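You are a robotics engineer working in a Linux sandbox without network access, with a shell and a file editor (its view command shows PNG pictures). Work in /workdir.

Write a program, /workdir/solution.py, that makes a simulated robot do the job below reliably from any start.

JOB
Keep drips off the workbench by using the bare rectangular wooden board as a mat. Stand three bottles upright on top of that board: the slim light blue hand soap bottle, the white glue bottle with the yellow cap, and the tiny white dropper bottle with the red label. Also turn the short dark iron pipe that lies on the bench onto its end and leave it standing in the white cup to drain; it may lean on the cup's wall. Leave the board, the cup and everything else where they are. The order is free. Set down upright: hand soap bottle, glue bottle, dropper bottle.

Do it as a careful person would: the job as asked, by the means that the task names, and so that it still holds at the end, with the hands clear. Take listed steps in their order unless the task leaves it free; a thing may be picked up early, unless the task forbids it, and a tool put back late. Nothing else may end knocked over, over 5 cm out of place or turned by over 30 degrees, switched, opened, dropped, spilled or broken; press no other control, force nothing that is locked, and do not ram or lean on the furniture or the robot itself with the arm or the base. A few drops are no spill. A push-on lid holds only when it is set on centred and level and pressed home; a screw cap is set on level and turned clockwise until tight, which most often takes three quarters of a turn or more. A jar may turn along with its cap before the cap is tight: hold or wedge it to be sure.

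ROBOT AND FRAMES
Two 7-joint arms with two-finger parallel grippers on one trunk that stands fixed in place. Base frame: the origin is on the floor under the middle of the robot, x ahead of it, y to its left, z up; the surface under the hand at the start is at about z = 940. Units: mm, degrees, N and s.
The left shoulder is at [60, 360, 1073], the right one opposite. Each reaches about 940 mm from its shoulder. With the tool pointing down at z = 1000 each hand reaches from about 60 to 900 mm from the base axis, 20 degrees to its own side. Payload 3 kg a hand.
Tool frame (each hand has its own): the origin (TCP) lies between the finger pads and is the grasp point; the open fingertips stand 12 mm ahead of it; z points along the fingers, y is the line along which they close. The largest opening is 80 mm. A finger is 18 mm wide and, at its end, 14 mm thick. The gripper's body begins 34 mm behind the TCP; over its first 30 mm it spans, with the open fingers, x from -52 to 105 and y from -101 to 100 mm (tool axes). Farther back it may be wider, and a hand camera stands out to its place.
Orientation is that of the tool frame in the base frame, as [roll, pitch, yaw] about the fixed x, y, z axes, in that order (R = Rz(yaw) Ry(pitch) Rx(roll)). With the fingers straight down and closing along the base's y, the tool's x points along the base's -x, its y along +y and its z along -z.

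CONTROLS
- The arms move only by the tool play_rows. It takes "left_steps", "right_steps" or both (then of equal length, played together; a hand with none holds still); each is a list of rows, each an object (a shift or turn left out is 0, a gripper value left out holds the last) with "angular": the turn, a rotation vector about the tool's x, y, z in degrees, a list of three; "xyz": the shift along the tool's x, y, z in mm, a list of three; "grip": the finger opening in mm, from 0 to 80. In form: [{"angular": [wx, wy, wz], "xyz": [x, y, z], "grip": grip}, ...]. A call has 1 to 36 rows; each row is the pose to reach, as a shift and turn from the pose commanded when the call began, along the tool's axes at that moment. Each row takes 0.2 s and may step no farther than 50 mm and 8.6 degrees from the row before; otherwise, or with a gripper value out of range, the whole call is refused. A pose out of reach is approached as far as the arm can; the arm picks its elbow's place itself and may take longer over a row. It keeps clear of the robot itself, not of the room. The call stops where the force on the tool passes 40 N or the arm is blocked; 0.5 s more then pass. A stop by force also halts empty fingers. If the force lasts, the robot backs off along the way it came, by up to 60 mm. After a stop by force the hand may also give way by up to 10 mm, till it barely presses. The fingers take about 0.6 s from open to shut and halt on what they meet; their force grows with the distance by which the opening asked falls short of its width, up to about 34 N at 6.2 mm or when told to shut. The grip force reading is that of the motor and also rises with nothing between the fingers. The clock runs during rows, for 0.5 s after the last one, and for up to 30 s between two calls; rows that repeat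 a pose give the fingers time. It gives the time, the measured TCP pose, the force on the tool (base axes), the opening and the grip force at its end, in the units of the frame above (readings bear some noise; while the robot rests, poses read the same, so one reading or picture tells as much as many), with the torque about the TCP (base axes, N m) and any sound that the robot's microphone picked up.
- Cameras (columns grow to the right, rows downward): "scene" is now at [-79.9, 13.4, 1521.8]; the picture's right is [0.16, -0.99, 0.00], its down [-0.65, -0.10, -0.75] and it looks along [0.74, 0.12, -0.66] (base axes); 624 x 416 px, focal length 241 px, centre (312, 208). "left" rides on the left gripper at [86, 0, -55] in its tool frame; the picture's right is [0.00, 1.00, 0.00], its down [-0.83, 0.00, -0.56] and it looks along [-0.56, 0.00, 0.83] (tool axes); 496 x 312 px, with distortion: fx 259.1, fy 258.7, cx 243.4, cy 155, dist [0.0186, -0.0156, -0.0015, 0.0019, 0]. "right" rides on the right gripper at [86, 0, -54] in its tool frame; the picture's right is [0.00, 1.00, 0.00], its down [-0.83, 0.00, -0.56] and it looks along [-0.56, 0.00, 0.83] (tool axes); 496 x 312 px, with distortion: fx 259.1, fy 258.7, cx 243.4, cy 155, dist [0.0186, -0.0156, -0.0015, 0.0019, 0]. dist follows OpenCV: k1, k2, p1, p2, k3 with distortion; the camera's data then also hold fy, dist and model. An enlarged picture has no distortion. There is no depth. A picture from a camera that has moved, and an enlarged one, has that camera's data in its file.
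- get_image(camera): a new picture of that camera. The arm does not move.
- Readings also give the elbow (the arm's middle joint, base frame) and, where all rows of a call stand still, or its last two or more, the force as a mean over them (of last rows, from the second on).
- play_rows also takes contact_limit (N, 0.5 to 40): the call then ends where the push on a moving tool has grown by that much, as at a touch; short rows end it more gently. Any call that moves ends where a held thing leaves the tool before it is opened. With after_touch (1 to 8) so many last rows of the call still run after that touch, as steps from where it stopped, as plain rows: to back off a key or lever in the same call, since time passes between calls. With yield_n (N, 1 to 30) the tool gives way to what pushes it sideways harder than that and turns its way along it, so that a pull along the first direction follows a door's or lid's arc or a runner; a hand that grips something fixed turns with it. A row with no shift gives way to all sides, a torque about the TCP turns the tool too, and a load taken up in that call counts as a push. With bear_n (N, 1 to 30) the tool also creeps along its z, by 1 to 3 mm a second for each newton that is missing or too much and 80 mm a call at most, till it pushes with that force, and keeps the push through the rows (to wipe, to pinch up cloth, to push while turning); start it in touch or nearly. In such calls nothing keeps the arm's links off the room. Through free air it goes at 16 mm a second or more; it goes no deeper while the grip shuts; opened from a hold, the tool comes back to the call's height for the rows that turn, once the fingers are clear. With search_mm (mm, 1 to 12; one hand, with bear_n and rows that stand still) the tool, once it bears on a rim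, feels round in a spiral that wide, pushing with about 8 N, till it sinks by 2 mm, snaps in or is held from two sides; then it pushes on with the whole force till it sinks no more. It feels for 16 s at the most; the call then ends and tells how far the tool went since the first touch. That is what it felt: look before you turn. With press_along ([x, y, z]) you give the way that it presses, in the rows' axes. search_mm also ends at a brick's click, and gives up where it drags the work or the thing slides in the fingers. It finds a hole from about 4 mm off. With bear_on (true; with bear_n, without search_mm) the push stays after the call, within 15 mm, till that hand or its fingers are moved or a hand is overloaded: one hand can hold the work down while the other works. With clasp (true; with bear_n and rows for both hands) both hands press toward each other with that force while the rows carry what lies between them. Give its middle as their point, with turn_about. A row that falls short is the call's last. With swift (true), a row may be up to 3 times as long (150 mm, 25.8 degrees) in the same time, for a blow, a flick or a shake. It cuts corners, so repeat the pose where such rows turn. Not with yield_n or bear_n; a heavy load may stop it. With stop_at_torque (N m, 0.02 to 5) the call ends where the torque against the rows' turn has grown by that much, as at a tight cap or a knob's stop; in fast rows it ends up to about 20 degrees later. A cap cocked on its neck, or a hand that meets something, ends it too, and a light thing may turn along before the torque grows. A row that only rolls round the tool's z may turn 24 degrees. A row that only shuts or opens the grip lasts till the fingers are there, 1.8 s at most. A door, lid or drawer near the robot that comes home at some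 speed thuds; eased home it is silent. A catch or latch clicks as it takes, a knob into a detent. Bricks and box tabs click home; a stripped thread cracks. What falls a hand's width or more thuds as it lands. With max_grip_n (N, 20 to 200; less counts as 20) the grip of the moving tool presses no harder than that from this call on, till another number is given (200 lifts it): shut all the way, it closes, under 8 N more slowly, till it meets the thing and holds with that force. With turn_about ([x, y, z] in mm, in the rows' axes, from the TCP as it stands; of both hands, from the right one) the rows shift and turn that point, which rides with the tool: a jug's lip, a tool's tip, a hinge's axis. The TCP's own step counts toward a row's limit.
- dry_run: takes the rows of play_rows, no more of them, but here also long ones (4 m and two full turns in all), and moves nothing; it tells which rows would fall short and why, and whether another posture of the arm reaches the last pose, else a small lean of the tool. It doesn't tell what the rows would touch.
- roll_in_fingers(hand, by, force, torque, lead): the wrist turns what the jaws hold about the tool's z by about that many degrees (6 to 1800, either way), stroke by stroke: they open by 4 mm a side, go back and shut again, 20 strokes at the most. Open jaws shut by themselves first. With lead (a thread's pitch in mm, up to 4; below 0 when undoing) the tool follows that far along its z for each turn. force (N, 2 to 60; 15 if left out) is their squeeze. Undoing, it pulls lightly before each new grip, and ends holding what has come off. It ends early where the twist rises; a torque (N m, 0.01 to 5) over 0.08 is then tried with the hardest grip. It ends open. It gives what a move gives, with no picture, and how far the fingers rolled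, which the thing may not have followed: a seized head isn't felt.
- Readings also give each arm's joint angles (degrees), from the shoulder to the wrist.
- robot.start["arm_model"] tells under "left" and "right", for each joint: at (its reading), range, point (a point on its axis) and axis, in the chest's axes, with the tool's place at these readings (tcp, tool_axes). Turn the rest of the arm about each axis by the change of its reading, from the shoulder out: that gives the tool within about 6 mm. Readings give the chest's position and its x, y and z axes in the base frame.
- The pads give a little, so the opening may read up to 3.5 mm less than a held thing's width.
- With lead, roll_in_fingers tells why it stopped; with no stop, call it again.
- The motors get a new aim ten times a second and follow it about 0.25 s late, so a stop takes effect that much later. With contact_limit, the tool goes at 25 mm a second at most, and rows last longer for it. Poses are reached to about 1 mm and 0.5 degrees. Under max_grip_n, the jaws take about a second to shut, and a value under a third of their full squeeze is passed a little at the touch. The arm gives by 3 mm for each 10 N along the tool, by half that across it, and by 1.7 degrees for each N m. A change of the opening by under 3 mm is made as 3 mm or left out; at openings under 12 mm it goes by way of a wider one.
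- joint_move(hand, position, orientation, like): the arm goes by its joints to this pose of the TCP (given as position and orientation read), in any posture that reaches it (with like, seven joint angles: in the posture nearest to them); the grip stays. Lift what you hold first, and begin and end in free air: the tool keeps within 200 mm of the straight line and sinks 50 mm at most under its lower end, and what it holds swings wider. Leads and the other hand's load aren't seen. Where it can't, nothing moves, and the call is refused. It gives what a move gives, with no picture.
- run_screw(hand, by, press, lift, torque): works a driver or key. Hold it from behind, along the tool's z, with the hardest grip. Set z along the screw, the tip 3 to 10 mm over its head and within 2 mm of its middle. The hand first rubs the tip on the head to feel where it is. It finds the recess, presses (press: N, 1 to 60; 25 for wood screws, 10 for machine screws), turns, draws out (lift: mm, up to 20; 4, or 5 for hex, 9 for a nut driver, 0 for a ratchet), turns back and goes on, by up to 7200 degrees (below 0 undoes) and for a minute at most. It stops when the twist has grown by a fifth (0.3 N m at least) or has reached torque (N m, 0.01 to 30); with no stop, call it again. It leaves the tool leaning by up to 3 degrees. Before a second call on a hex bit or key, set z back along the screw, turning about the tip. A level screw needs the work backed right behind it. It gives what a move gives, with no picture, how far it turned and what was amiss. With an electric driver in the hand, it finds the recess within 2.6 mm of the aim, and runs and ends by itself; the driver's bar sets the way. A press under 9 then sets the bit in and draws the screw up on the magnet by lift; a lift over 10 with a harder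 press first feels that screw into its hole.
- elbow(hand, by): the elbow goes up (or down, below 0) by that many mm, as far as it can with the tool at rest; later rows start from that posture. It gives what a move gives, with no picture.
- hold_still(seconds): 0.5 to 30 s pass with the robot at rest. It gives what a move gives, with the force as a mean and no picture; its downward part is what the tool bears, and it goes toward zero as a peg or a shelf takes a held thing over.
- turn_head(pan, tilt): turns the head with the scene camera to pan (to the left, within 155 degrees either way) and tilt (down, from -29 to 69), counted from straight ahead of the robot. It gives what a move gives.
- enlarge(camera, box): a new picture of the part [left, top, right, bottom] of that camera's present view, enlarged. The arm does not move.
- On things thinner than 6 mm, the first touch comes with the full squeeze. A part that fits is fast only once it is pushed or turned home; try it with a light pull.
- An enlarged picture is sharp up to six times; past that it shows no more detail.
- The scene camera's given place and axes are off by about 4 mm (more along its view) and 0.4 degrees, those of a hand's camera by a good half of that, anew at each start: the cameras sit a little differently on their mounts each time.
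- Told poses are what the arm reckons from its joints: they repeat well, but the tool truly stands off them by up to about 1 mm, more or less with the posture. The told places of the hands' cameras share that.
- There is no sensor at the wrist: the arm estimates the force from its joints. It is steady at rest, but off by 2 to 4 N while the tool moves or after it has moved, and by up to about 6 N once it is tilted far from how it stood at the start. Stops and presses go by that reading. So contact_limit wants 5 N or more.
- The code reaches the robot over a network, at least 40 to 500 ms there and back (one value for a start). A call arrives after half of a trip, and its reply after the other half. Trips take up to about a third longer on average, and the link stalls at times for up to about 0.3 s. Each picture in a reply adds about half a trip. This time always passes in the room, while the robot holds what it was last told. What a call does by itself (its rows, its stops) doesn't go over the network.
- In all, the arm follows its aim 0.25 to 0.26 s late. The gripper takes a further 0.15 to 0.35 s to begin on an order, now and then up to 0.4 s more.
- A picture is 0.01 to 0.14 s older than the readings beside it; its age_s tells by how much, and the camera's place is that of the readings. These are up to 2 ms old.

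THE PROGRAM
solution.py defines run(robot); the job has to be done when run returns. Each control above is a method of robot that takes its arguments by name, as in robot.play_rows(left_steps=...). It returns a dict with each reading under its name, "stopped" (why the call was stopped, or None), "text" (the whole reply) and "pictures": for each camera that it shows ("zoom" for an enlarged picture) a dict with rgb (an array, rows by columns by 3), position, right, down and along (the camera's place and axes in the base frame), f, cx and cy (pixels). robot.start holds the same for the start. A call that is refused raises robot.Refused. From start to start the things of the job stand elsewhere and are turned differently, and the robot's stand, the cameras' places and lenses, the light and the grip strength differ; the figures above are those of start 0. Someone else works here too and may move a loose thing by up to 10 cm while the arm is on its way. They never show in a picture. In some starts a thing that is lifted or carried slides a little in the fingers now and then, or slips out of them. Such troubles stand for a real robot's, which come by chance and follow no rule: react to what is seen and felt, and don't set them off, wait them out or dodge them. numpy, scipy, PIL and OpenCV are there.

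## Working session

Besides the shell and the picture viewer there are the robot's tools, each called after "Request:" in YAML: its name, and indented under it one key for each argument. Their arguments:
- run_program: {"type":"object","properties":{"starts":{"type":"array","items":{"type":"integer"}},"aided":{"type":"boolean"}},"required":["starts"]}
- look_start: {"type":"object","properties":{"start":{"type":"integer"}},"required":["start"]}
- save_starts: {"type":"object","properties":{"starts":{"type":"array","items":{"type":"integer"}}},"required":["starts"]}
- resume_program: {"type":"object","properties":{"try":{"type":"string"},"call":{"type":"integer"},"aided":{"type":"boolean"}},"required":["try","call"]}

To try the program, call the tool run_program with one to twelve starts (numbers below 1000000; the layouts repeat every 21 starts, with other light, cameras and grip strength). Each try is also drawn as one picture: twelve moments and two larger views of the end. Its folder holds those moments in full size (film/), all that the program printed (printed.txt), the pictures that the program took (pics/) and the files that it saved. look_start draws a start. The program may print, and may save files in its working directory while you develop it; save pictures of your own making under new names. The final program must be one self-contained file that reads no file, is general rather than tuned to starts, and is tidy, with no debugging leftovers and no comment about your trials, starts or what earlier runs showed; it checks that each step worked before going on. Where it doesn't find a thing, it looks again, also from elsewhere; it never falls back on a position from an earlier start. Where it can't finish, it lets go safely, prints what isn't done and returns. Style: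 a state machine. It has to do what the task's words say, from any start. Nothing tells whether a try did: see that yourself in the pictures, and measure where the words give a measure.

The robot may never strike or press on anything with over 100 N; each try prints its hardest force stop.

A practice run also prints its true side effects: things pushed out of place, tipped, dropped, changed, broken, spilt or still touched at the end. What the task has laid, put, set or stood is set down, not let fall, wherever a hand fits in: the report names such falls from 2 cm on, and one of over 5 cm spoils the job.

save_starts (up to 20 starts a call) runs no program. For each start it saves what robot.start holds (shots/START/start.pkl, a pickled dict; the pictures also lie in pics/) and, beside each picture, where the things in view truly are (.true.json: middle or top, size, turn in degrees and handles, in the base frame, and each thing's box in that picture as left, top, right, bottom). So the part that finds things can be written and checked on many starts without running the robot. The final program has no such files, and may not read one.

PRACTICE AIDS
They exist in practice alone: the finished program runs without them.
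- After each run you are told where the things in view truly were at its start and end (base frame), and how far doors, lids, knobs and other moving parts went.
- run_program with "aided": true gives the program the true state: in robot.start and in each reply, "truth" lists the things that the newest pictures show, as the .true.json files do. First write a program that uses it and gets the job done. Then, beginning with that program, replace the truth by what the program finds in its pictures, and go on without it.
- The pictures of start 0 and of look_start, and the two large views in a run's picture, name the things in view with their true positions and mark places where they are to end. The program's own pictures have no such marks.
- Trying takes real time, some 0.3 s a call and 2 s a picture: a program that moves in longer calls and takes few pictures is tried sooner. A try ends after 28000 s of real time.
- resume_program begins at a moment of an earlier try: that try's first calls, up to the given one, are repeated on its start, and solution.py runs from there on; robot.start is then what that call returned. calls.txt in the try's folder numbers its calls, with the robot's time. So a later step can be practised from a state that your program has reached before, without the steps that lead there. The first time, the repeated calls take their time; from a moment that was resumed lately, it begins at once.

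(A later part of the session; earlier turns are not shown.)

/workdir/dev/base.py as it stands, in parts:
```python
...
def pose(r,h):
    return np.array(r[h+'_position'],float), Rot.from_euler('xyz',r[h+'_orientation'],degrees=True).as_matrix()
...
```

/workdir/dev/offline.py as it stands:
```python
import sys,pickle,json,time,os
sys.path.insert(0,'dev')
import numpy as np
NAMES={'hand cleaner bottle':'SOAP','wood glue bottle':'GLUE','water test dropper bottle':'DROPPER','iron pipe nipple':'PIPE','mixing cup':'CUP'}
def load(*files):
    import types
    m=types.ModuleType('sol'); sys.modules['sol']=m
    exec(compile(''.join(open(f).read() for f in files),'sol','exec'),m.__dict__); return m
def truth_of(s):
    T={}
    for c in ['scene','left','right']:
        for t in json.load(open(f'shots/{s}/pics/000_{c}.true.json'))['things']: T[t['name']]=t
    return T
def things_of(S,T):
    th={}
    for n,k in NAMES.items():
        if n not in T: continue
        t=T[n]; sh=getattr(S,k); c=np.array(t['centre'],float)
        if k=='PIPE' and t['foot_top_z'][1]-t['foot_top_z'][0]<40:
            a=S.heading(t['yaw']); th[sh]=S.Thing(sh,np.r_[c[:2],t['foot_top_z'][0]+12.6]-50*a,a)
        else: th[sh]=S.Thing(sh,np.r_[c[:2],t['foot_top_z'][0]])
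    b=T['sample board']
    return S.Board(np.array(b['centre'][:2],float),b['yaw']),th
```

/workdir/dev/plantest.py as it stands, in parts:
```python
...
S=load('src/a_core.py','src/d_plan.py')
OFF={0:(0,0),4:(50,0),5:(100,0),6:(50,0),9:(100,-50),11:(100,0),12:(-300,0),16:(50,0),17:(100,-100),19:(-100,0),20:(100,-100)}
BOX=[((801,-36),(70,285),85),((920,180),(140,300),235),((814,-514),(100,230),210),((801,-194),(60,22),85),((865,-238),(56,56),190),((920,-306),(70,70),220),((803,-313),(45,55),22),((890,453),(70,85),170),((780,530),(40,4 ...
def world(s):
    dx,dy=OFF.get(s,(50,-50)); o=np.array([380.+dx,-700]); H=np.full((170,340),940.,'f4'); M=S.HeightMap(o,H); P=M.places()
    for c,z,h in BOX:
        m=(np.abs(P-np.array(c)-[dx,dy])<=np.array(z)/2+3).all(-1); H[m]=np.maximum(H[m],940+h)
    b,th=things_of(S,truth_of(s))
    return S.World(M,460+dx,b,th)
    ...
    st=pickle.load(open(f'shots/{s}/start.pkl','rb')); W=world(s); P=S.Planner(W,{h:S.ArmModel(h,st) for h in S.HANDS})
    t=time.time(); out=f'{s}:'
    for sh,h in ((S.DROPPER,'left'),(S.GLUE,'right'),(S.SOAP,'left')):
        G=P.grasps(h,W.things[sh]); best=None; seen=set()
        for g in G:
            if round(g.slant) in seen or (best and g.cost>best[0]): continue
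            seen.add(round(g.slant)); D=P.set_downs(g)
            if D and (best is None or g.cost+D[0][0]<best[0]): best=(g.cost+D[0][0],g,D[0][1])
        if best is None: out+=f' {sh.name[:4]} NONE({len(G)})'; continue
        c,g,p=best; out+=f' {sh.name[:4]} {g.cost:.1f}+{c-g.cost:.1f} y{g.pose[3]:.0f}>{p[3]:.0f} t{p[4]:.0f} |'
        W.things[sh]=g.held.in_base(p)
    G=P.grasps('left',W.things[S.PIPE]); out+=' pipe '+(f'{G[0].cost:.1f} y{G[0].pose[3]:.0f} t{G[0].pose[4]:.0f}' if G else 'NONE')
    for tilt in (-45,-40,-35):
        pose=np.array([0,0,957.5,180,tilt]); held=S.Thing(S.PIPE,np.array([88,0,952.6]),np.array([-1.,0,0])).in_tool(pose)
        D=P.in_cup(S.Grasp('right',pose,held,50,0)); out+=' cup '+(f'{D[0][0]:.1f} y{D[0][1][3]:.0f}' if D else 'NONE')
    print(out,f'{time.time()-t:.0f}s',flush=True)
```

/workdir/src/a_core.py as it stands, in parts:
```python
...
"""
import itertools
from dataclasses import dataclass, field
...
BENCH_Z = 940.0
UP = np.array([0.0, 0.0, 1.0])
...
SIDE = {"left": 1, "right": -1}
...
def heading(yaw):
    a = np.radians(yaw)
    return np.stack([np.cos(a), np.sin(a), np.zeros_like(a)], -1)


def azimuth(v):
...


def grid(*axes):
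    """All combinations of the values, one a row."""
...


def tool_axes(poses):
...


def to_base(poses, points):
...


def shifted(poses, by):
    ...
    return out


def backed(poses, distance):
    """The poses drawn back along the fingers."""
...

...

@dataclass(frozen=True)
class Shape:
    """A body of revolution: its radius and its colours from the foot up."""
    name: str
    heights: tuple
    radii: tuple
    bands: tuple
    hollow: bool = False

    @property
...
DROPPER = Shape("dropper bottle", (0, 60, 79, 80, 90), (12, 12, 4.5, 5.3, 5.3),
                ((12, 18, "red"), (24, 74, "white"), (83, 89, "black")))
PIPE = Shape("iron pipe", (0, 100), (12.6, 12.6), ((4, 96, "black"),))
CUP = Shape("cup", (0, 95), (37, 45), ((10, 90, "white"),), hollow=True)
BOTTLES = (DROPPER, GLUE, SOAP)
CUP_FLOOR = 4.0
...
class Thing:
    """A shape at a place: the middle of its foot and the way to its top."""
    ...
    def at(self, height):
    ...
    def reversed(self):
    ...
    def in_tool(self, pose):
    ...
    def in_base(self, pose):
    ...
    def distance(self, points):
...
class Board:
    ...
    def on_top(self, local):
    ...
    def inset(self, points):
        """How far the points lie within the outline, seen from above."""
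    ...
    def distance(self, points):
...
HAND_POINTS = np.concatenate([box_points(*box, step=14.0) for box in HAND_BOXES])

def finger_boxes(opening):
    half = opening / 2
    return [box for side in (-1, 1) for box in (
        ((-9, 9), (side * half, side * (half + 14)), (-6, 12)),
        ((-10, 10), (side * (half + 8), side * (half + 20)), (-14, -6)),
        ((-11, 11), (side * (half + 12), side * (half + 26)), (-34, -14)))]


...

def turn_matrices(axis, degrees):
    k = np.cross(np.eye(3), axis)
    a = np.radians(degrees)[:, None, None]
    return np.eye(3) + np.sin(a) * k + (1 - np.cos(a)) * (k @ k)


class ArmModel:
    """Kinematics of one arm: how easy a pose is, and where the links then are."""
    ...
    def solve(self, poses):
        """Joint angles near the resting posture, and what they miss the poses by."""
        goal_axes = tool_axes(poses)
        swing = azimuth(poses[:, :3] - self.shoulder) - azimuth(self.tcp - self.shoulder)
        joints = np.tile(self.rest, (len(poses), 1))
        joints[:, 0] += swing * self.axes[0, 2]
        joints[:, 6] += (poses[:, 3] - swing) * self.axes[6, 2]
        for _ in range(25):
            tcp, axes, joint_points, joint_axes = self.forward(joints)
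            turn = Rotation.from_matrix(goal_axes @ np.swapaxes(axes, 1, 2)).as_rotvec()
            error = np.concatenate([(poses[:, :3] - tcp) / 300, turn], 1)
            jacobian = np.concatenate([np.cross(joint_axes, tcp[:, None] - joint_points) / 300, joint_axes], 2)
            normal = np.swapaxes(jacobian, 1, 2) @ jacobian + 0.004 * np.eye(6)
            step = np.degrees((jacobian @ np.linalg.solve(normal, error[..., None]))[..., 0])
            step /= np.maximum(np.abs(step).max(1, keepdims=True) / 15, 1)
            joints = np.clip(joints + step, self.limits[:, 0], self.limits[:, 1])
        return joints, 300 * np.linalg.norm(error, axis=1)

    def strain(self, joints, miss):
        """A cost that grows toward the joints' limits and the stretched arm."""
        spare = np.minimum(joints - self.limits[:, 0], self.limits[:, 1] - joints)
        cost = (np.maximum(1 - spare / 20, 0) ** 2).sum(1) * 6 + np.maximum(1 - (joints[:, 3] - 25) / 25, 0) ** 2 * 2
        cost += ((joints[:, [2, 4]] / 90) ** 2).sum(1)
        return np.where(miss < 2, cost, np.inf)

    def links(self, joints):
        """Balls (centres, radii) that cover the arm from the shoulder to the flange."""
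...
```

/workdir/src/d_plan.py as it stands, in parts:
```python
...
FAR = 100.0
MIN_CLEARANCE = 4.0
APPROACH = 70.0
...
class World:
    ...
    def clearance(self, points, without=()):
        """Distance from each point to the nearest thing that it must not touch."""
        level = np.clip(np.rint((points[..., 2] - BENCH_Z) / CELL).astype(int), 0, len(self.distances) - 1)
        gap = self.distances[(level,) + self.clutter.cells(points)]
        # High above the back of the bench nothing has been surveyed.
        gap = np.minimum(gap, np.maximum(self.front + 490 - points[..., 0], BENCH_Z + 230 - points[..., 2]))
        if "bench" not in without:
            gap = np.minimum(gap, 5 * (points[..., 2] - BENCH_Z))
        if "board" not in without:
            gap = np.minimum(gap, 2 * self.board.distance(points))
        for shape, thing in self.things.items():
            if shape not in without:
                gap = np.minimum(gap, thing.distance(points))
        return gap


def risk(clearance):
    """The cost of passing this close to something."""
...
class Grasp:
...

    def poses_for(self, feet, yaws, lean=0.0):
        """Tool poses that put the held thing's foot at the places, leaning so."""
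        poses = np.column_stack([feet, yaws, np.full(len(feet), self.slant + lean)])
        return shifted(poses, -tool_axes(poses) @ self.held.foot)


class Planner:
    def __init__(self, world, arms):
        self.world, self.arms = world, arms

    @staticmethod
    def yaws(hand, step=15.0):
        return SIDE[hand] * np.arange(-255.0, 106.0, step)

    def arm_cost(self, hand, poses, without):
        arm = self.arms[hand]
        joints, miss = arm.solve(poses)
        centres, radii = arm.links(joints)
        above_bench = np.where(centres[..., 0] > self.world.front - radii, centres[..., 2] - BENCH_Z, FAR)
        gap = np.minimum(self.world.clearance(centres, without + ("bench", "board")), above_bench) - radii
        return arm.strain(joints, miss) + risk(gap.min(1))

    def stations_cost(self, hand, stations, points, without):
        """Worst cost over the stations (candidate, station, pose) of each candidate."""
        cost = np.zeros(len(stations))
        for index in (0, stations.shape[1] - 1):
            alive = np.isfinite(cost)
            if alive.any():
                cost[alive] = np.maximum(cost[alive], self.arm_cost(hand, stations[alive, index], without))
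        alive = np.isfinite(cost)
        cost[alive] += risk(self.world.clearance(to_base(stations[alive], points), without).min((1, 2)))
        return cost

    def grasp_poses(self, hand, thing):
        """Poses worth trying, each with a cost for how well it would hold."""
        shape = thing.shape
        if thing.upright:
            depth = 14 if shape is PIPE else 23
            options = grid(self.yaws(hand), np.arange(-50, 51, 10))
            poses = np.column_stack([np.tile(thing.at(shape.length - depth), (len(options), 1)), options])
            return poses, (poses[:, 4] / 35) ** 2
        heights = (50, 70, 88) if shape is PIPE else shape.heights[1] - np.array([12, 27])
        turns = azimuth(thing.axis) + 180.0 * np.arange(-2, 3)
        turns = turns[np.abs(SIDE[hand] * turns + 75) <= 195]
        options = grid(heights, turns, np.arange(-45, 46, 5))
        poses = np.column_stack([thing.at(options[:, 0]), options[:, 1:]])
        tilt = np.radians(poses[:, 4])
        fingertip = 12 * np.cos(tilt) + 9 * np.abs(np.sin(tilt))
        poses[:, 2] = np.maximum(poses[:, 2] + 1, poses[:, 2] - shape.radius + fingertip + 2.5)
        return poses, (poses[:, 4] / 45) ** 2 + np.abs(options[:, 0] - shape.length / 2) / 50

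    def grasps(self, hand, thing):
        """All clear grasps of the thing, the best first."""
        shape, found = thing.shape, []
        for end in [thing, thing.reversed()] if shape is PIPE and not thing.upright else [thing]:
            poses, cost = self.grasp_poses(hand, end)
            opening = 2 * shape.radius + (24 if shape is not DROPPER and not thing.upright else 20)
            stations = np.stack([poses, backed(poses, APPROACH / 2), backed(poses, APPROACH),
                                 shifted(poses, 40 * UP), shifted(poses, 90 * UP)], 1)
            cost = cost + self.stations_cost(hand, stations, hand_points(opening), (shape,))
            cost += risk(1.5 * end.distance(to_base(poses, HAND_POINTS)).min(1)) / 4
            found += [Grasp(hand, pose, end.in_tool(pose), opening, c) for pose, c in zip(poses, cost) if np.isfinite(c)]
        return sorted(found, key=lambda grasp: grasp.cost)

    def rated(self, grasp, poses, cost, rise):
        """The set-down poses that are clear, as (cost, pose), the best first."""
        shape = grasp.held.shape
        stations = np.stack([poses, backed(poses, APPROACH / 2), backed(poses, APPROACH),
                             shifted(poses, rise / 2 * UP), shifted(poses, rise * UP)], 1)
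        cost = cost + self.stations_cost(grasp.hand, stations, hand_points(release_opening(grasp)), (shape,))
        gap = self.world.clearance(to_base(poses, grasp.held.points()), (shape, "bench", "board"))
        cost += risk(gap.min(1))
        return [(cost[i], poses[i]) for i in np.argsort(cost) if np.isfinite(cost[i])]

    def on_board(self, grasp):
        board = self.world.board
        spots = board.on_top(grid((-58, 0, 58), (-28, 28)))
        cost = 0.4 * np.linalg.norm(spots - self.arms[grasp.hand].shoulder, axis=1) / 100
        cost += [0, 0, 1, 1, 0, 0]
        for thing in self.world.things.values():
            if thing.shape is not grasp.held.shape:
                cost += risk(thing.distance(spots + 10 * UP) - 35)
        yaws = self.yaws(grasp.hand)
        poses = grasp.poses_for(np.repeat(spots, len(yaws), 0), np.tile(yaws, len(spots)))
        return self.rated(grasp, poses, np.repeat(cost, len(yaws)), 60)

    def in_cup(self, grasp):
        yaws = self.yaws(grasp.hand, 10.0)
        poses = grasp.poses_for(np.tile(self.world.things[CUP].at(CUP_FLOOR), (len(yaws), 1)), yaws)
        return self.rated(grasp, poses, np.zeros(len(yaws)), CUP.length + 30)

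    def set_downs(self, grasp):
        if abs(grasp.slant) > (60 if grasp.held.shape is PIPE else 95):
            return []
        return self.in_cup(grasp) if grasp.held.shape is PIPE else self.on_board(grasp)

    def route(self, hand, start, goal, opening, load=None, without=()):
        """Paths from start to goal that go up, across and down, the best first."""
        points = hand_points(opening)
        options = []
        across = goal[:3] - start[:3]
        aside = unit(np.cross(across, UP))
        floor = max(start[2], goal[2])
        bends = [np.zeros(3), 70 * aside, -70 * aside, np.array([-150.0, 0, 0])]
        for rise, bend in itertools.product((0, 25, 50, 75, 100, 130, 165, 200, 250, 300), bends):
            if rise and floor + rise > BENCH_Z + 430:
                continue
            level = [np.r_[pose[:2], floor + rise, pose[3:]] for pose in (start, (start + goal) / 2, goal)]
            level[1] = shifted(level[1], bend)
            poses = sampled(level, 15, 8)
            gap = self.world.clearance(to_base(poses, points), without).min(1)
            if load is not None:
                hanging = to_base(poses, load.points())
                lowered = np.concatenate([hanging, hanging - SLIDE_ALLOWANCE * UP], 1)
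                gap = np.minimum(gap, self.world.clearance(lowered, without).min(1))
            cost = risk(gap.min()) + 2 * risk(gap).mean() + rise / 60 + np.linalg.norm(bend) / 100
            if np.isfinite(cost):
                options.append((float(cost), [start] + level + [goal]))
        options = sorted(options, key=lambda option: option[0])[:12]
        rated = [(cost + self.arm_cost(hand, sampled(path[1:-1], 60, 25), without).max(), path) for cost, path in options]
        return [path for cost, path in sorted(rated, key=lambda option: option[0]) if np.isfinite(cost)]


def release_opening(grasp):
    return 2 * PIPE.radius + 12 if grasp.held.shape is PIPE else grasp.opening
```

```bash
cd /workdir
python3 - <<'E'
import re
s=open('/workdir/src/a_core.py').read()
a=s.index('def finger_boxes'); b=s.index('def turn_matrices')
s=s[:a]+'''# A finger from its tip back: z, half its width, and its inner and outer faces from the pad.
FINGER = ((12, 9, 0, 13), (3, 9, 0, 14), (-6, 9, 0, 14), (-14, 10, 11, 20), (-23, 11, 16, 26), (-34, 11, 12, 26))


def finger_points(opening, side):
    return np.array([(x, side * (opening / 2 + y), z) for z, half, inner, outer in FINGER
                     for x in (-half, 0, half) for y in (inner, outer)], float)


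def hand_points(opening):
    return np.concatenate([HAND_POINTS, finger_points(opening, 1), finger_points(opening, -1)])


'''+s[b:]
s=s.replace("for _ in range(25):","for _ in range(30):").replace("0.004 * np.eye(6)","0.002 * np.eye(6)").replace("miss < 2,","miss < 3,")
open('/workdir/src/a_core.py','w').write(s)

s=open('/workdir/src/d_plan.py').read()
a=s.index('class Planner:'); b=s.index('    def route(')
s=s[:a]+'''class Planner:
    """Chooses grasps, set-down poses and paths that keep clear of the world."""

    def __init__(self, world, arms):
        self.world, self.arms = world, arms

    @staticmethod
    def yaws(hand, step=15.0):
        return SIDE[hand] * np.arange(-255.0, 106.0, step)

    def link_gap(self, hand, joints, without):
        centres, radii = self.arms[hand].links(joints)
        over_bench = np.where(centres[..., 0] > self.world.front - radii, centres[..., 2] - BENCH_Z, FAR)
        return (np.minimum(self.world.clearance(centres, without + ("bench", "board")), over_bench) - radii).min(1)

    def arm_cost(self, hand, poses, without):
        arm = self.arms[hand]
        cost = np.full(len(poses), np.inf)
        flange = poses[:, :3] - 207 * tool_axes(poses)[..., 2]
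        near = np.linalg.norm(flange - arm.shoulder, axis=1) < 810
        if near.any():
            joints, miss = arm.solve(poses[near])
            cost[near] = arm.strain(joints, miss) + risk(self.link_gap(hand, joints, without))
        return cost

    def visit_cost(self, hand, poses, opening, rise, without):
        """The cost of coming to each pose along the fingers, and of rising from it."""
        points = hand_points(opening)
        stations = [poses, shifted(poses, rise * UP), backed(poses, APPROACH),
                    shifted(poses, rise / 2 * UP), backed(poses, APPROACH / 2)]
        arm, gap = self.arm_cost(hand, poses, without), np.full(len(poses), FAR)
        for station in stations:
            alive = np.isfinite(arm) & (gap >= MIN_CLEARANCE)
            gap[alive] = np.minimum(gap[alive], self.world.clearance(to_base(station[alive], points), without).min(1))
        for station in stations[1:3]:
            alive = np.isfinite(arm) & (gap >= MIN_CLEARANCE)
            arm[alive] = np.maximum(arm[alive], self.arm_cost(hand, station[alive], without))
        return arm + risk(gap)

    def upright_grasps(self, hand, thing, fine):
        """Poses that take an upright thing near its top, and how poor a hold each is."""
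        if thing.shape is PIPE:
            depths, tilts = (11,), np.arange(-20, 21, 10)
        else:
            depths, tilts = ((23, 16, 10), np.arange(-80, 81, 5)) if fine else ((23,), np.arange(-60, 61, 10))
        depth, short, yaw, tilt = grid(depths, (0, 4) if fine else (0,), self.yaws(hand, 7.5 if fine else 15), tilts).T
        poses = np.column_stack([thing.at(thing.shape.length - depth), yaw, tilt])
        poses = shifted(poses, -(short * np.sign(tilt))[:, None] * heading(yaw))
        return poses, (tilt / 35) ** 2 + (max(depths) - depth) / 5 + short

    def lying_grasps(self, hand, thing, fine):
        """Poses that take a lying thing across, above its middle, and how poor a hold each is."""
        shape = thing.shape
        heights = (70, 85) if shape is PIPE else shape.heights[1] - np.array([12, 24])
        turns = azimuth(thing.axis) + 180.0 * np.arange(-2, 3)
        turns = turns[np.abs(SIDE[hand] * turns + 75) <= 195]
        height, yaw, tilt = grid(np.append(heights, shape.length / 2) if fine else heights, turns, np.arange(-45, 46, 5)).T
        poses = np.column_stack([thing.at(height), yaw, tilt])
        fingertip = 12 * np.cos(np.radians(tilt)) + 9 * np.abs(np.sin(np.radians(tilt)))
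        poses[:, 2] += np.maximum(1, fingertip + 2.5 - shape.radius)
        return poses, (tilt / 45) ** 2 + np.abs(height - shape.length / 2) / 40

    def grasps(self, hand, thing, fine=False):
        """All clear grasps of the thing, the best first."""
        shape, found = thing.shape, []
        for end in [thing, thing.reversed()] if shape is PIPE and not thing.upright else [thing]:
            poses, cost = (self.upright_grasps if thing.upright else self.lying_grasps)(hand, end, fine)
            width = 2 * (min(shape.radius, 13) if thing.upright else shape.radius)
            opening = width + (12 if fine else 22)
            cost = cost + self.visit_cost(hand, poses, opening, 90, (shape,))
            poses, cost = poses[np.isfinite(cost)], cost[np.isfinite(cost)]
            cost += risk(1.5 * end.distance(to_base(poses, HAND_POINTS)).min(1)) / 4
            found += [Grasp(hand, pose, end.in_tool(pose), opening, c) for pose, c in zip(poses, cost) if np.isfinite(c)]
        return sorted(found, key=lambda grasp: grasp.cost)

    def rated(self, grasp, spots, cost, rise, lean=0.0, opening=None):
        """The clear ways to set the held thing down at the spots, the best first."""
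        shape, yaws = grasp.held.shape, self.yaws(grasp.hand)
        opening = opening or grasp.opening
        poses = grasp.poses_for(np.repeat(spots, len(yaws), 0), np.tile(yaws, len(spots)), lean)
        cost = np.repeat(cost, len(yaws)) + self.visit_cost(grasp.hand, poses, opening, rise, (shape,))
        cost += risk(self.world.clearance(to_base(poses, grasp.held.points()), (shape, "bench", "board")).min(1))
        cost += (poses[:, 4] / 50) ** 4 + np.abs(poses[:, 3] - grasp.pose[3]) / 200
        return [SetDown(poses[i], rise, opening, cost[i]) for i in np.argsort(cost) if np.isfinite(cost[i])]

    def on_board(self, grasp):
        shape = grasp.held.shape
        spots = self.world.board.on_top(grid((-58, 0, 58), (-28, 28)))
        # Corners leave the most room, and a short bottle is easier to reach in front of tall ones.
        cost = np.array([0, 0, 2, 2, 0, 0]) + (1 if shape is DROPPER else -1) * (spots[:, 0] - spots[:, 0].mean()) / 80
        cost += 1 - SIDE[grasp.hand] * (spots[:, 1] - spots[:, 1].mean()) / 100
        for thing in self.world.things.values():
            if thing.shape is not shape:
                cost += risk(thing.distance(spots + 10 * UP) - 35)
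        return self.rated(grasp, spots, cost, 60)

    def in_cup(self, grasp):
        floor = self.world.things[CUP].at(CUP_FLOOR)
        return self.rated(grasp, floor[None], np.zeros(1), CUP.length + 35, opening=2 * PIPE.radius + 7)

    def free_spots(self, taker):
        """Open places on the bench, and the cost of taking a standing pipe from each."""
        xy = grid(self.world.front + np.arange(70, 330, 40), np.arange(-480, 481, 40))
        spots = np.column_stack([xy, np.full(len(xy), BENCH_Z)])
        room = np.minimum(self.world.clearance(spots + 10 * UP, (PIPE, "bench", "board")), -self.world.board.inset(spots))
        spots, room = spots[room > 45], room[room > 45]
        options = grid(np.arange(len(spots)), SIDE[taker] * np.array([30, -15, -60]), (0, 10))
        poses = np.column_stack([spots[options[:, 0].astype(int)] + 89 * UP, options[:, 1:]])
        cost = self.visit_cost(taker, poses, 50, 90, (PIPE,)) + poses[:, 4] / 10
        return spots, cost.reshape(len(spots), 6).min(1) + risk(room / 3)

    def on_bench(self, grasp, taker, lean=0.0):
        """Set-downs of the pipe in the open, where the taker can get it: on its end, or lying."""
        spots, cost = self.free_spots(taker)
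        cost = cost + np.linalg.norm(spots - grasp.pose[:3], axis=1) / 200
        best = [i for i in np.argsort(cost)[:14] if np.isfinite(cost[i])]
        if not lean:
            return self.rated(grasp, spots[best], cost[best], 50)
        middle = Grasp(grasp.hand, grasp.pose, Thing(PIPE, grasp.held.middle, grasp.held.axis), grasp.opening, 0)
        return middle, spots[best] + PIPE.radius * UP, cost[best]

'''+s[b:]
s=s[:s.index('def release_opening')]
s=s.replace('''class Planner:''','''@dataclass
class SetDown:
    pose: np.ndarray
    rise: float
    opening: float
    cost: float


class Planner:''')
s=s.replace('''    def poses_for(self, feet, yaws, lean=0.0):
        """Tool poses that put the held thing's foot at the places, leaning so."""
        poses = np.column_stack([feet, yaws, np.full(len(feet), self.slant + lean)])
        return shifted(poses, -tool_axes(poses) @ self.held.foot)
''','''    def poses_for(self, spots, yaws, lying=False):
        """Tool poses that stand the held thing on the spots, or lay it there as it lay."""
        poses = np.column_stack([spots, yaws, np.full(len(spots), self.pose[4] if lying else self.slant)])
        if lying:
            return shifted(poses, self.held.shape.radius * UP - tool_axes(poses) @ self.held.middle)
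        return shifted(poses, -tool_axes(poses) @ self.held.foot)
''')
s=s.replace("lean=0.0, opening=None","lying=False, opening=None").replace("len(spots)), lean)","len(spots)), lying)").replace("taker, lean=0.0","taker, lying=False")
a=s.index('        if not lean:'); b=s.index('    def route(')
s=s[:a]+"        return self.rated(grasp, spots[best], cost[best], 50, lying)\n\n"+s[b:]
s=s.replace('''    def route(''','''    def pairs(self, hand, thing, set_downs):
        """Grasps of the thing, each with its best set-down, as (cost, grasp, set-down), the best first."""
        found = []
        for fine in (False, True):
            kinds = {}
            for grasp in self.grasps(hand, thing, fine):
                kind = (round(grasp.slant), round(float(grasp.held.foot @ grasp.held.axis) / 10))
                best = min([cost for cost, _, _ in found], default=np.inf)
                if kind not in kinds and grasp.cost < best and len(kinds) < 16:
                    kinds[kind] = set_downs(grasp)[:1]
                found += [(grasp.cost + down.cost, grasp, down) for down in kinds.get(kind, [])]
            if any(grasp.cost < 9 for _, grasp, _ in found):
                break
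        return sorted(found, key=lambda pair: pair[0])

    def route(''')
s=s.replace("self.world.front + 490","self.world.front + 450").replace("self.front + 490","self.front + 450")
s=s.replace("        self.world, self.arms = world, arms\n","        self.world, self.arms = world, arms\n        self.free_spots = functools.cache(self.free_spots)\n")
open('/workdir/src/d_plan.py','w').write(s)
s=open('/workdir/src/a_core.py').read().replace("import itertools","import functools\nimport itertools"); open('/workdir/src/a_core.py','w').write(s)

s=open('/workdir/dev/plantest.py').read()
s=s.replace("9:(100,-50)","9:(100,-100)").replace("460+dx","508+dx")
s=s[:s.index("    t=time.time()")]+'''    t=time.time(); out=f'{s}:'
    todo=[(S.DROPPER,'left'),(S.GLUE,'right'),(S.SOAP,'left')]; tries=0
    while todo and tries<6:
        sh,h=todo.pop(0); tries+=1
        R=P.pairs(h,W.things[sh],P.on_board)
        if not R or (R[0][1].cost>9 and todo and tries<=3): out+=f' {sh.name[:4]} later'; todo.append((sh,h)); continue
        c,g,d=R[0]; out+=f' {sh.name[:4]} {g.cost:.1f}+{d.cost:.1f} y{g.pose[3]:.0f}>{d.pose[3]:.0f} t{d.pose[4]:.0f} z{g.pose[2]:.0f}|'
        W.things[sh]=g.held.in_base(d.pose)
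    R=P.pairs('left',W.things[S.PIPE],lambda g:P.on_bench(g,'right') if abs(g.slant)<=90 else [])
    if R:
        c,g,d=R[0]; out+=f' pipe {g.cost:.1f}+{d.cost:.1f} y{g.pose[3]:.0f} t{g.pose[4]:.0f}>{d.pose.round().astype(int).tolist()}'
        W.things[S.PIPE]=g.held.in_base(d.pose)
        R=P.pairs('right',W.things[S.PIPE],P.in_cup)
        out+=f' cup {R[0][1].cost:.1f}+{R[0][2].cost:.1f} t{R[0][2].pose[4]:.0f}' if R else ' cup NONE'
    else: out+=' pipe NONE'
    print(out,f'{time.time()-t:.0f}s',flush=True)
'''
open('/workdir/dev/plantest.py','w').write(s)
E
python3 dev/plantest.py 0 1 4 9 10 12 > /tmp/a & python3 dev/plantest.py 13 17 19 20 11 8 > /tmp/b; wait; cat /tmp/a /tmp/b
```

```text
0: drop 2.0+1.3 y30>30 t-0 z1007| glue 2.0+1.6 y165>165 t-0 z1087| hand 5.4+12.1 y0>-45 t40 z1107| pipe 7.1+9.3 y59 t15>[580, 163, 1010, 60, -75] cup 1.4+8.6 t-0 6s
1: drop 2.1+1.3 y75>60 t-0 z1007| glue 2.1+1.3 y-15>-15 t-0 z1087| hand 2.1+11.4 y-15>-30 t10 z1107| pipe 16.4+5.3 y-96 t-40>[631, 123, 1025, -135, 50] cup 1.4+8.9 t0 9s
4: drop 2.0+1.3 y-150>-150 t-0 z1007| glue 8.5+4.2 y180>150 t-60 z1087| hand 19.7+13.5 y-22>-75 t65 z1114| pipe 7.3+10.3 y42 t20>[629, 204, 1010, 75, -70] cup 1.9+8.8 t10 5s
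9: drop 8.6+2.4 y-165>-210 t-40 z1014| glue 2.1+1.8 y15>15 t10 z1087| hand 2.8+10.1 y-15>-60 t30 z1107| pipe 6.9+14.3 y60 t10>[675, -280, 1010, -180, -80] cup 1.4+8.6 t0 7s
10: drop later glue 2.2+1.3 y-30>-30 t-0 z1087| hand 2.1+2.0 y0>-30 t10 z1107| drop later drop later drop later pipe NONE 9s
12: drop 4.9+1.4 y-30>-30 t-10 z1007| glue 6.4+1.7 y135>135 t-30 z1087| hand 2.1+9.7 y-135>-135 t10 z1107| pipe 7.9+16.6 y29 t5>[277, 238, 1010, -120, -85] cup 1.5+10.7 t10 5s
13: drop 2.5+1.3 y-30>-30 t10 z1007| glue later hand 2.1+2.5 y-30>-30 t10 z1107| glue 15.2+13.5 y150>135 t-60 z1100| pipe 6.9+19.3 y-185 t5>[626, 199, 1010, -150, -85] cup 1.9+8.8 t10 8s
17: drop 2.0+1.4 y15>15 t-0 z1007| glue 3.2+1.4 y-0>-0 t20 z1087| hand 2.3+9.8 y-15>-60 t20 z1107| pipe NONE 4s
19: drop 2.0+1.3 y-60>-60 t-0 z1007| glue 2.1+1.3 y-15>-15 t-0 z1087| hand 2.0+11.2 y0>0 t-0 z1107| pipe 14.7+14.2 y-59 t5>[476, 238, 1010, -135, -85] cup 1.4+8.6 t-0 7s
20: drop later glue 2.1+1.2 y180>180 t-10 z1087| hand 2.8+2.5 y-15>-15 t30 z1107| drop 6.2+19.2 y-45>45 t40 z1007| pipe 7.1+11.2 y-28 t15>[677, 84, 1010, 105, -75] cup 1.5+8.8 t10 5s
11: drop 2.1+1.6 y75>60 t-0 z1007| glue 2.4+1.6 y-0>-0 t20 z1087| hand 6.6+12.0 y0>-15 t40 z1107| pipe 7.0+10.5 y-2 t15>[680, 123, 1010, 60, -75] cup 1.5+8.8 t10 5s
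8: drop 7.7+1.3 y0>0 t10 z1020| glue 2.0+1.3 y45>45 t-0 z1087| hand 2.1+9.8 y-15>-45 t10 z1107| pipe 7.0+9.8 y-46 t15>[630, 123, 1010, 60, -75] cup 1.4+8.6 t0 7s
```

```bash
cd /workdir; python3 - <<'E'
s=open('/workdir/src/d_plan.py').read()
s=s.replace("        return poses, (tilt / 45) ** 2 + np.abs(height - shape.length / 2) / 40","        return poses, ((90 - np.abs(tilt)) / 50) ** 4 / (1 if shape is PIPE else 4) + np.abs(height - shape.length / 2) / 40")
s=s.replace("        cost += (poses[:, 4] / 50) ** 4 + np.abs(poses[:, 3] - grasp.pose[3]) / 200","        cost += np.abs(poses[:, 3] - grasp.pose[3]) / 200")
s=s.replace("grid((-58, 0, 58), (-28, 28))","grid((-60, 0, 60), (-31, 31))").replace("risk(thing.distance(spots + 10 * UP) - 35)","risk(thing.distance(spots + 10 * UP) - 20)")
s=s.replace("np.array([0, 0, 2, 2, 0, 0])","np.array([0, 0, 1, 1, 0, 0])")
open('/workdir/src/d_plan.py','w').write(s)
s=open('/workdir/dev/plantest.py').read()
s=s.replace("        W.things[sh]=g.held.in_base(d.pose)\n","        W.things[sh]=g.held.in_base(d.pose); todo.sort(key=lambda t:S.BOTTLES.index(t[0]))\n")
open('/workdir/dev/plantest.py','w').write(s)
E
python3 dev/plantest.py 0 1 4 9 10 12 > /tmp/a & python3 dev/plantest.py 13 17 19 20 11 8 > /tmp/b; wait; cat /tmp/a /tmp/b
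```

```text
0: drop 2.0+1.2 y30>30 t-0 z1007| glue 2.0+1.6 y165>165 t-0 z1087| hand 5.4+4.4 y0>-75 t40 z1107| pipe 8.6+3.8 y-121 t-45>[581, 163, 1025, -135, 45] cup 1.4+8.6 t-0 7s
1: drop 2.1+1.3 y75>60 t-0 z1007| glue 2.1+1.2 y-15>-15 t-0 z1087| hand 2.1+4.4 y-15>-15 t10 z1107| pipe 16.7+4.3 y-96 t-40>[631, 123, 1025, -135, 50] cup 1.4+8.9 t0 8s
4: drop 2.0+1.2 y-150>-150 t-0 z1007| glue 8.5+2.1 y180>150 t-60 z1087| hand 19.7+3.5 y-22>-75 t65 z1114| pipe 8.5+5.6 y-138 t-45>[631, 203, 1025, -135, 45] cup 1.9+8.8 t10 5s
9: drop 7.8+2.4 y-172>-135 t-60 z1007| glue 2.4+1.8 y195>195 t-20 z1087| hand 2.8+4.0 y-15>-45 t30 z1107| pipe 9.1+6.2 y60 t-35>[675, -317, 1010, -45, 55] cup 1.4+8.6 t0 7s
10: drop later glue 2.2+1.3 y-30>-30 t-0 z1087| drop later hand 2.1+1.7 y0>-30 t10 z1107| drop later drop later pipe NONE 9s
12: drop 4.9+1.4 y-30>-30 t-10 z1007| glue 6.4+1.5 y135>135 t-30 z1087| hand 2.1+2.5 y-135>-135 t10 z1107| pipe 12.8+9.7 y29 t15>[276, 277, 990, -120, -75] cup 1.5+10.7 t10 5s
13: drop 2.5+1.3 y-30>-30 t10 z1007| glue later hand 2.0+2.5 y15>15 t-0 z1107| glue 10.5+2.7 y142>-60 t-65 z1087| pipe 11.7+13.9 y-185 t15>[625, 198, 990, -150, -75] cup 1.9+8.8 t10 6s
17: drop 2.0+1.3 y15>15 t-0 z1007| glue 3.2+1.4 y-0>-0 t30 z1087| hand 2.3+2.6 y-15>-30 t20 z1107| pipe NONE 4s
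19: drop 2.0+1.2 y-60>-60 t-0 z1007| glue 2.1+1.2 y-15>-15 t-0 z1087| hand 2.0+4.1 y0>45 t-0 z1107| pipe 23.0+5.8 y-59 t5>[476, 238, 1010, -135, -85] cup 1.4+8.6 t-0 6s
20: drop later glue 2.1+1.2 y180>180 t-10 z1087| drop later hand 2.8+2.4 y-15>-15 t30 z1107| drop 6.2+5.8 y-45>45 t40 z1007| pipe 8.9+4.8 y-28 t30>[680, 84, 990, 60, -60] cup 1.5+8.8 t10 7s
11: drop 2.1+1.6 y75>60 t-0 z1007| glue 2.4+1.5 y-0>-0 t20 z1087| hand 6.6+4.1 y0>-60 t40 z1107| pipe 8.6+6.0 y-182 t-40>[680, 124, 1025, -120, 50] cup 1.6+8.8 t10 5s
8: drop 7.7+1.3 y0>0 t10 z1020| glue 2.0+1.3 y45>45 t-0 z1087| hand 2.1+2.6 y-15>-30 t10 z1107| pipe 9.1+4.4 y-46 t30>[631, 123, 990, 45, -60] cup 1.4+8.6 t0 7s
```

```bash
cd /workdir; cat > /tmp/t.py <<'E'
import sys; sys.path.insert(0,'dev')
from plantest import *
for s,sh in ((10,S.DROPPER),(17,S.PIPE),(13,S.PIPE),(12,S.PIPE),(19,S.PIPE)):
    st=pickle.load(open(f'shots/{s}/start.pkl','rb')); W=world(s); P=S.Planner(W,{h:S.ArmModel(h,st) for h in S.HANDS})
    for rem in ((),(S.SOAP,),(S.DROPPER,)):
        for r in rem:
            if r is not sh: del W.things[r]
        G=P.grasps('left',W.things[sh],True)
        print(s,[r.name for r in rem],len(G),[(round(g.cost,1),g.pose[2:].round().astype(int).tolist(),round(g.slant)) for g in G[:3]])
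        if sh is S.DROPPER and G: print([(round(d.cost,1),d.pose.round()) for d in P.on_board(G[0])[:2]])
E
python3 /tmp/t.py | sed 's/np.float64//g'
```

```text
10 [] 288 [((9.9), [1020, -15, 30], 30), ((10.0), [1020, -15, 20], 20), ((10.1), [1020, -15, 25], 25)]
[((1.2), array([ 585.,  141., 1058.,  -15.,   30.])), ((1.3), array([ 585.,  141., 1058.,  -30.,   30.]))]
10 ['hand soap bottle'] 431 [((8.7), [1007, -22, 40], 40), ((8.9), [1007, -22, 45], 45), ((9.3), [1007, -22, 50], 50)]
[((1.4), array([ 585.,  141., 1045.,  -30.,   40.])), ((1.5), array([ 585.,  141., 1045.,  -15.,   40.]))]
10 ['dropper bottle'] 431 [((8.7), [1007, -22, 40], 40), ((8.9), [1007, -22, 45], 45), ((9.3), [1007, -22, 50], 50)]
[((1.4), array([ 585.,  141., 1045.,  -30.,   40.])), ((1.5), array([ 585.,  141., 1045.,  -15.,   40.]))]
17 [] 0 []
17 ['hand soap bottle'] 38 [((8.9), [957, -197, -30], -120), ((8.9), [957, -197, -30], 60), ((8.9), [957, -17, 30], 120)]
17 ['dropper bottle'] 40 [((8.7), [957, -197, -35], 55), ((8.7), [957, -197, -35], -125), ((8.9), [957, -197, -30], -120)]
13 [] 0 []
13 ['hand soap bottle'] 80 [((11.3), [957, -5, -20], -110), ((11.5), [957, -185, 20], 110), ((11.5), [957, -185, 20], 110)]
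13 ['dropper bottle'] 101 [((10.8), [957, -185, -25], -115), ((11.1), [957, -185, -30], -120), ((11.3), [957, -5, -20], -110)]
12 [] 0 []
12 ['hand soap bottle'] 78 [((11.3), [957, -151, -30], -120), ((11.3), [957, -151, -30], 60), ((11.3), [957, 29, 30], 120)]
12 ['dropper bottle'] 87 [((11.3), [957, -151, -30], -120), ((11.3), [957, -151, -30], 60), ((11.3), [957, 29, 30], 120)]
19 [] 0 []
19 ['hand soap bottle'] 4 [((23.0), [955, -59, 5], -85), ((23.4), [955, -59, -5], -95), ((25.2), [954, -59, 0], -90)]
19 ['dropper bottle'] 4 [((23.0), [955, -59, 5], -85), ((23.4), [955, -59, -5], -95), ((25.2), [954, -59, 0], -90)]
```

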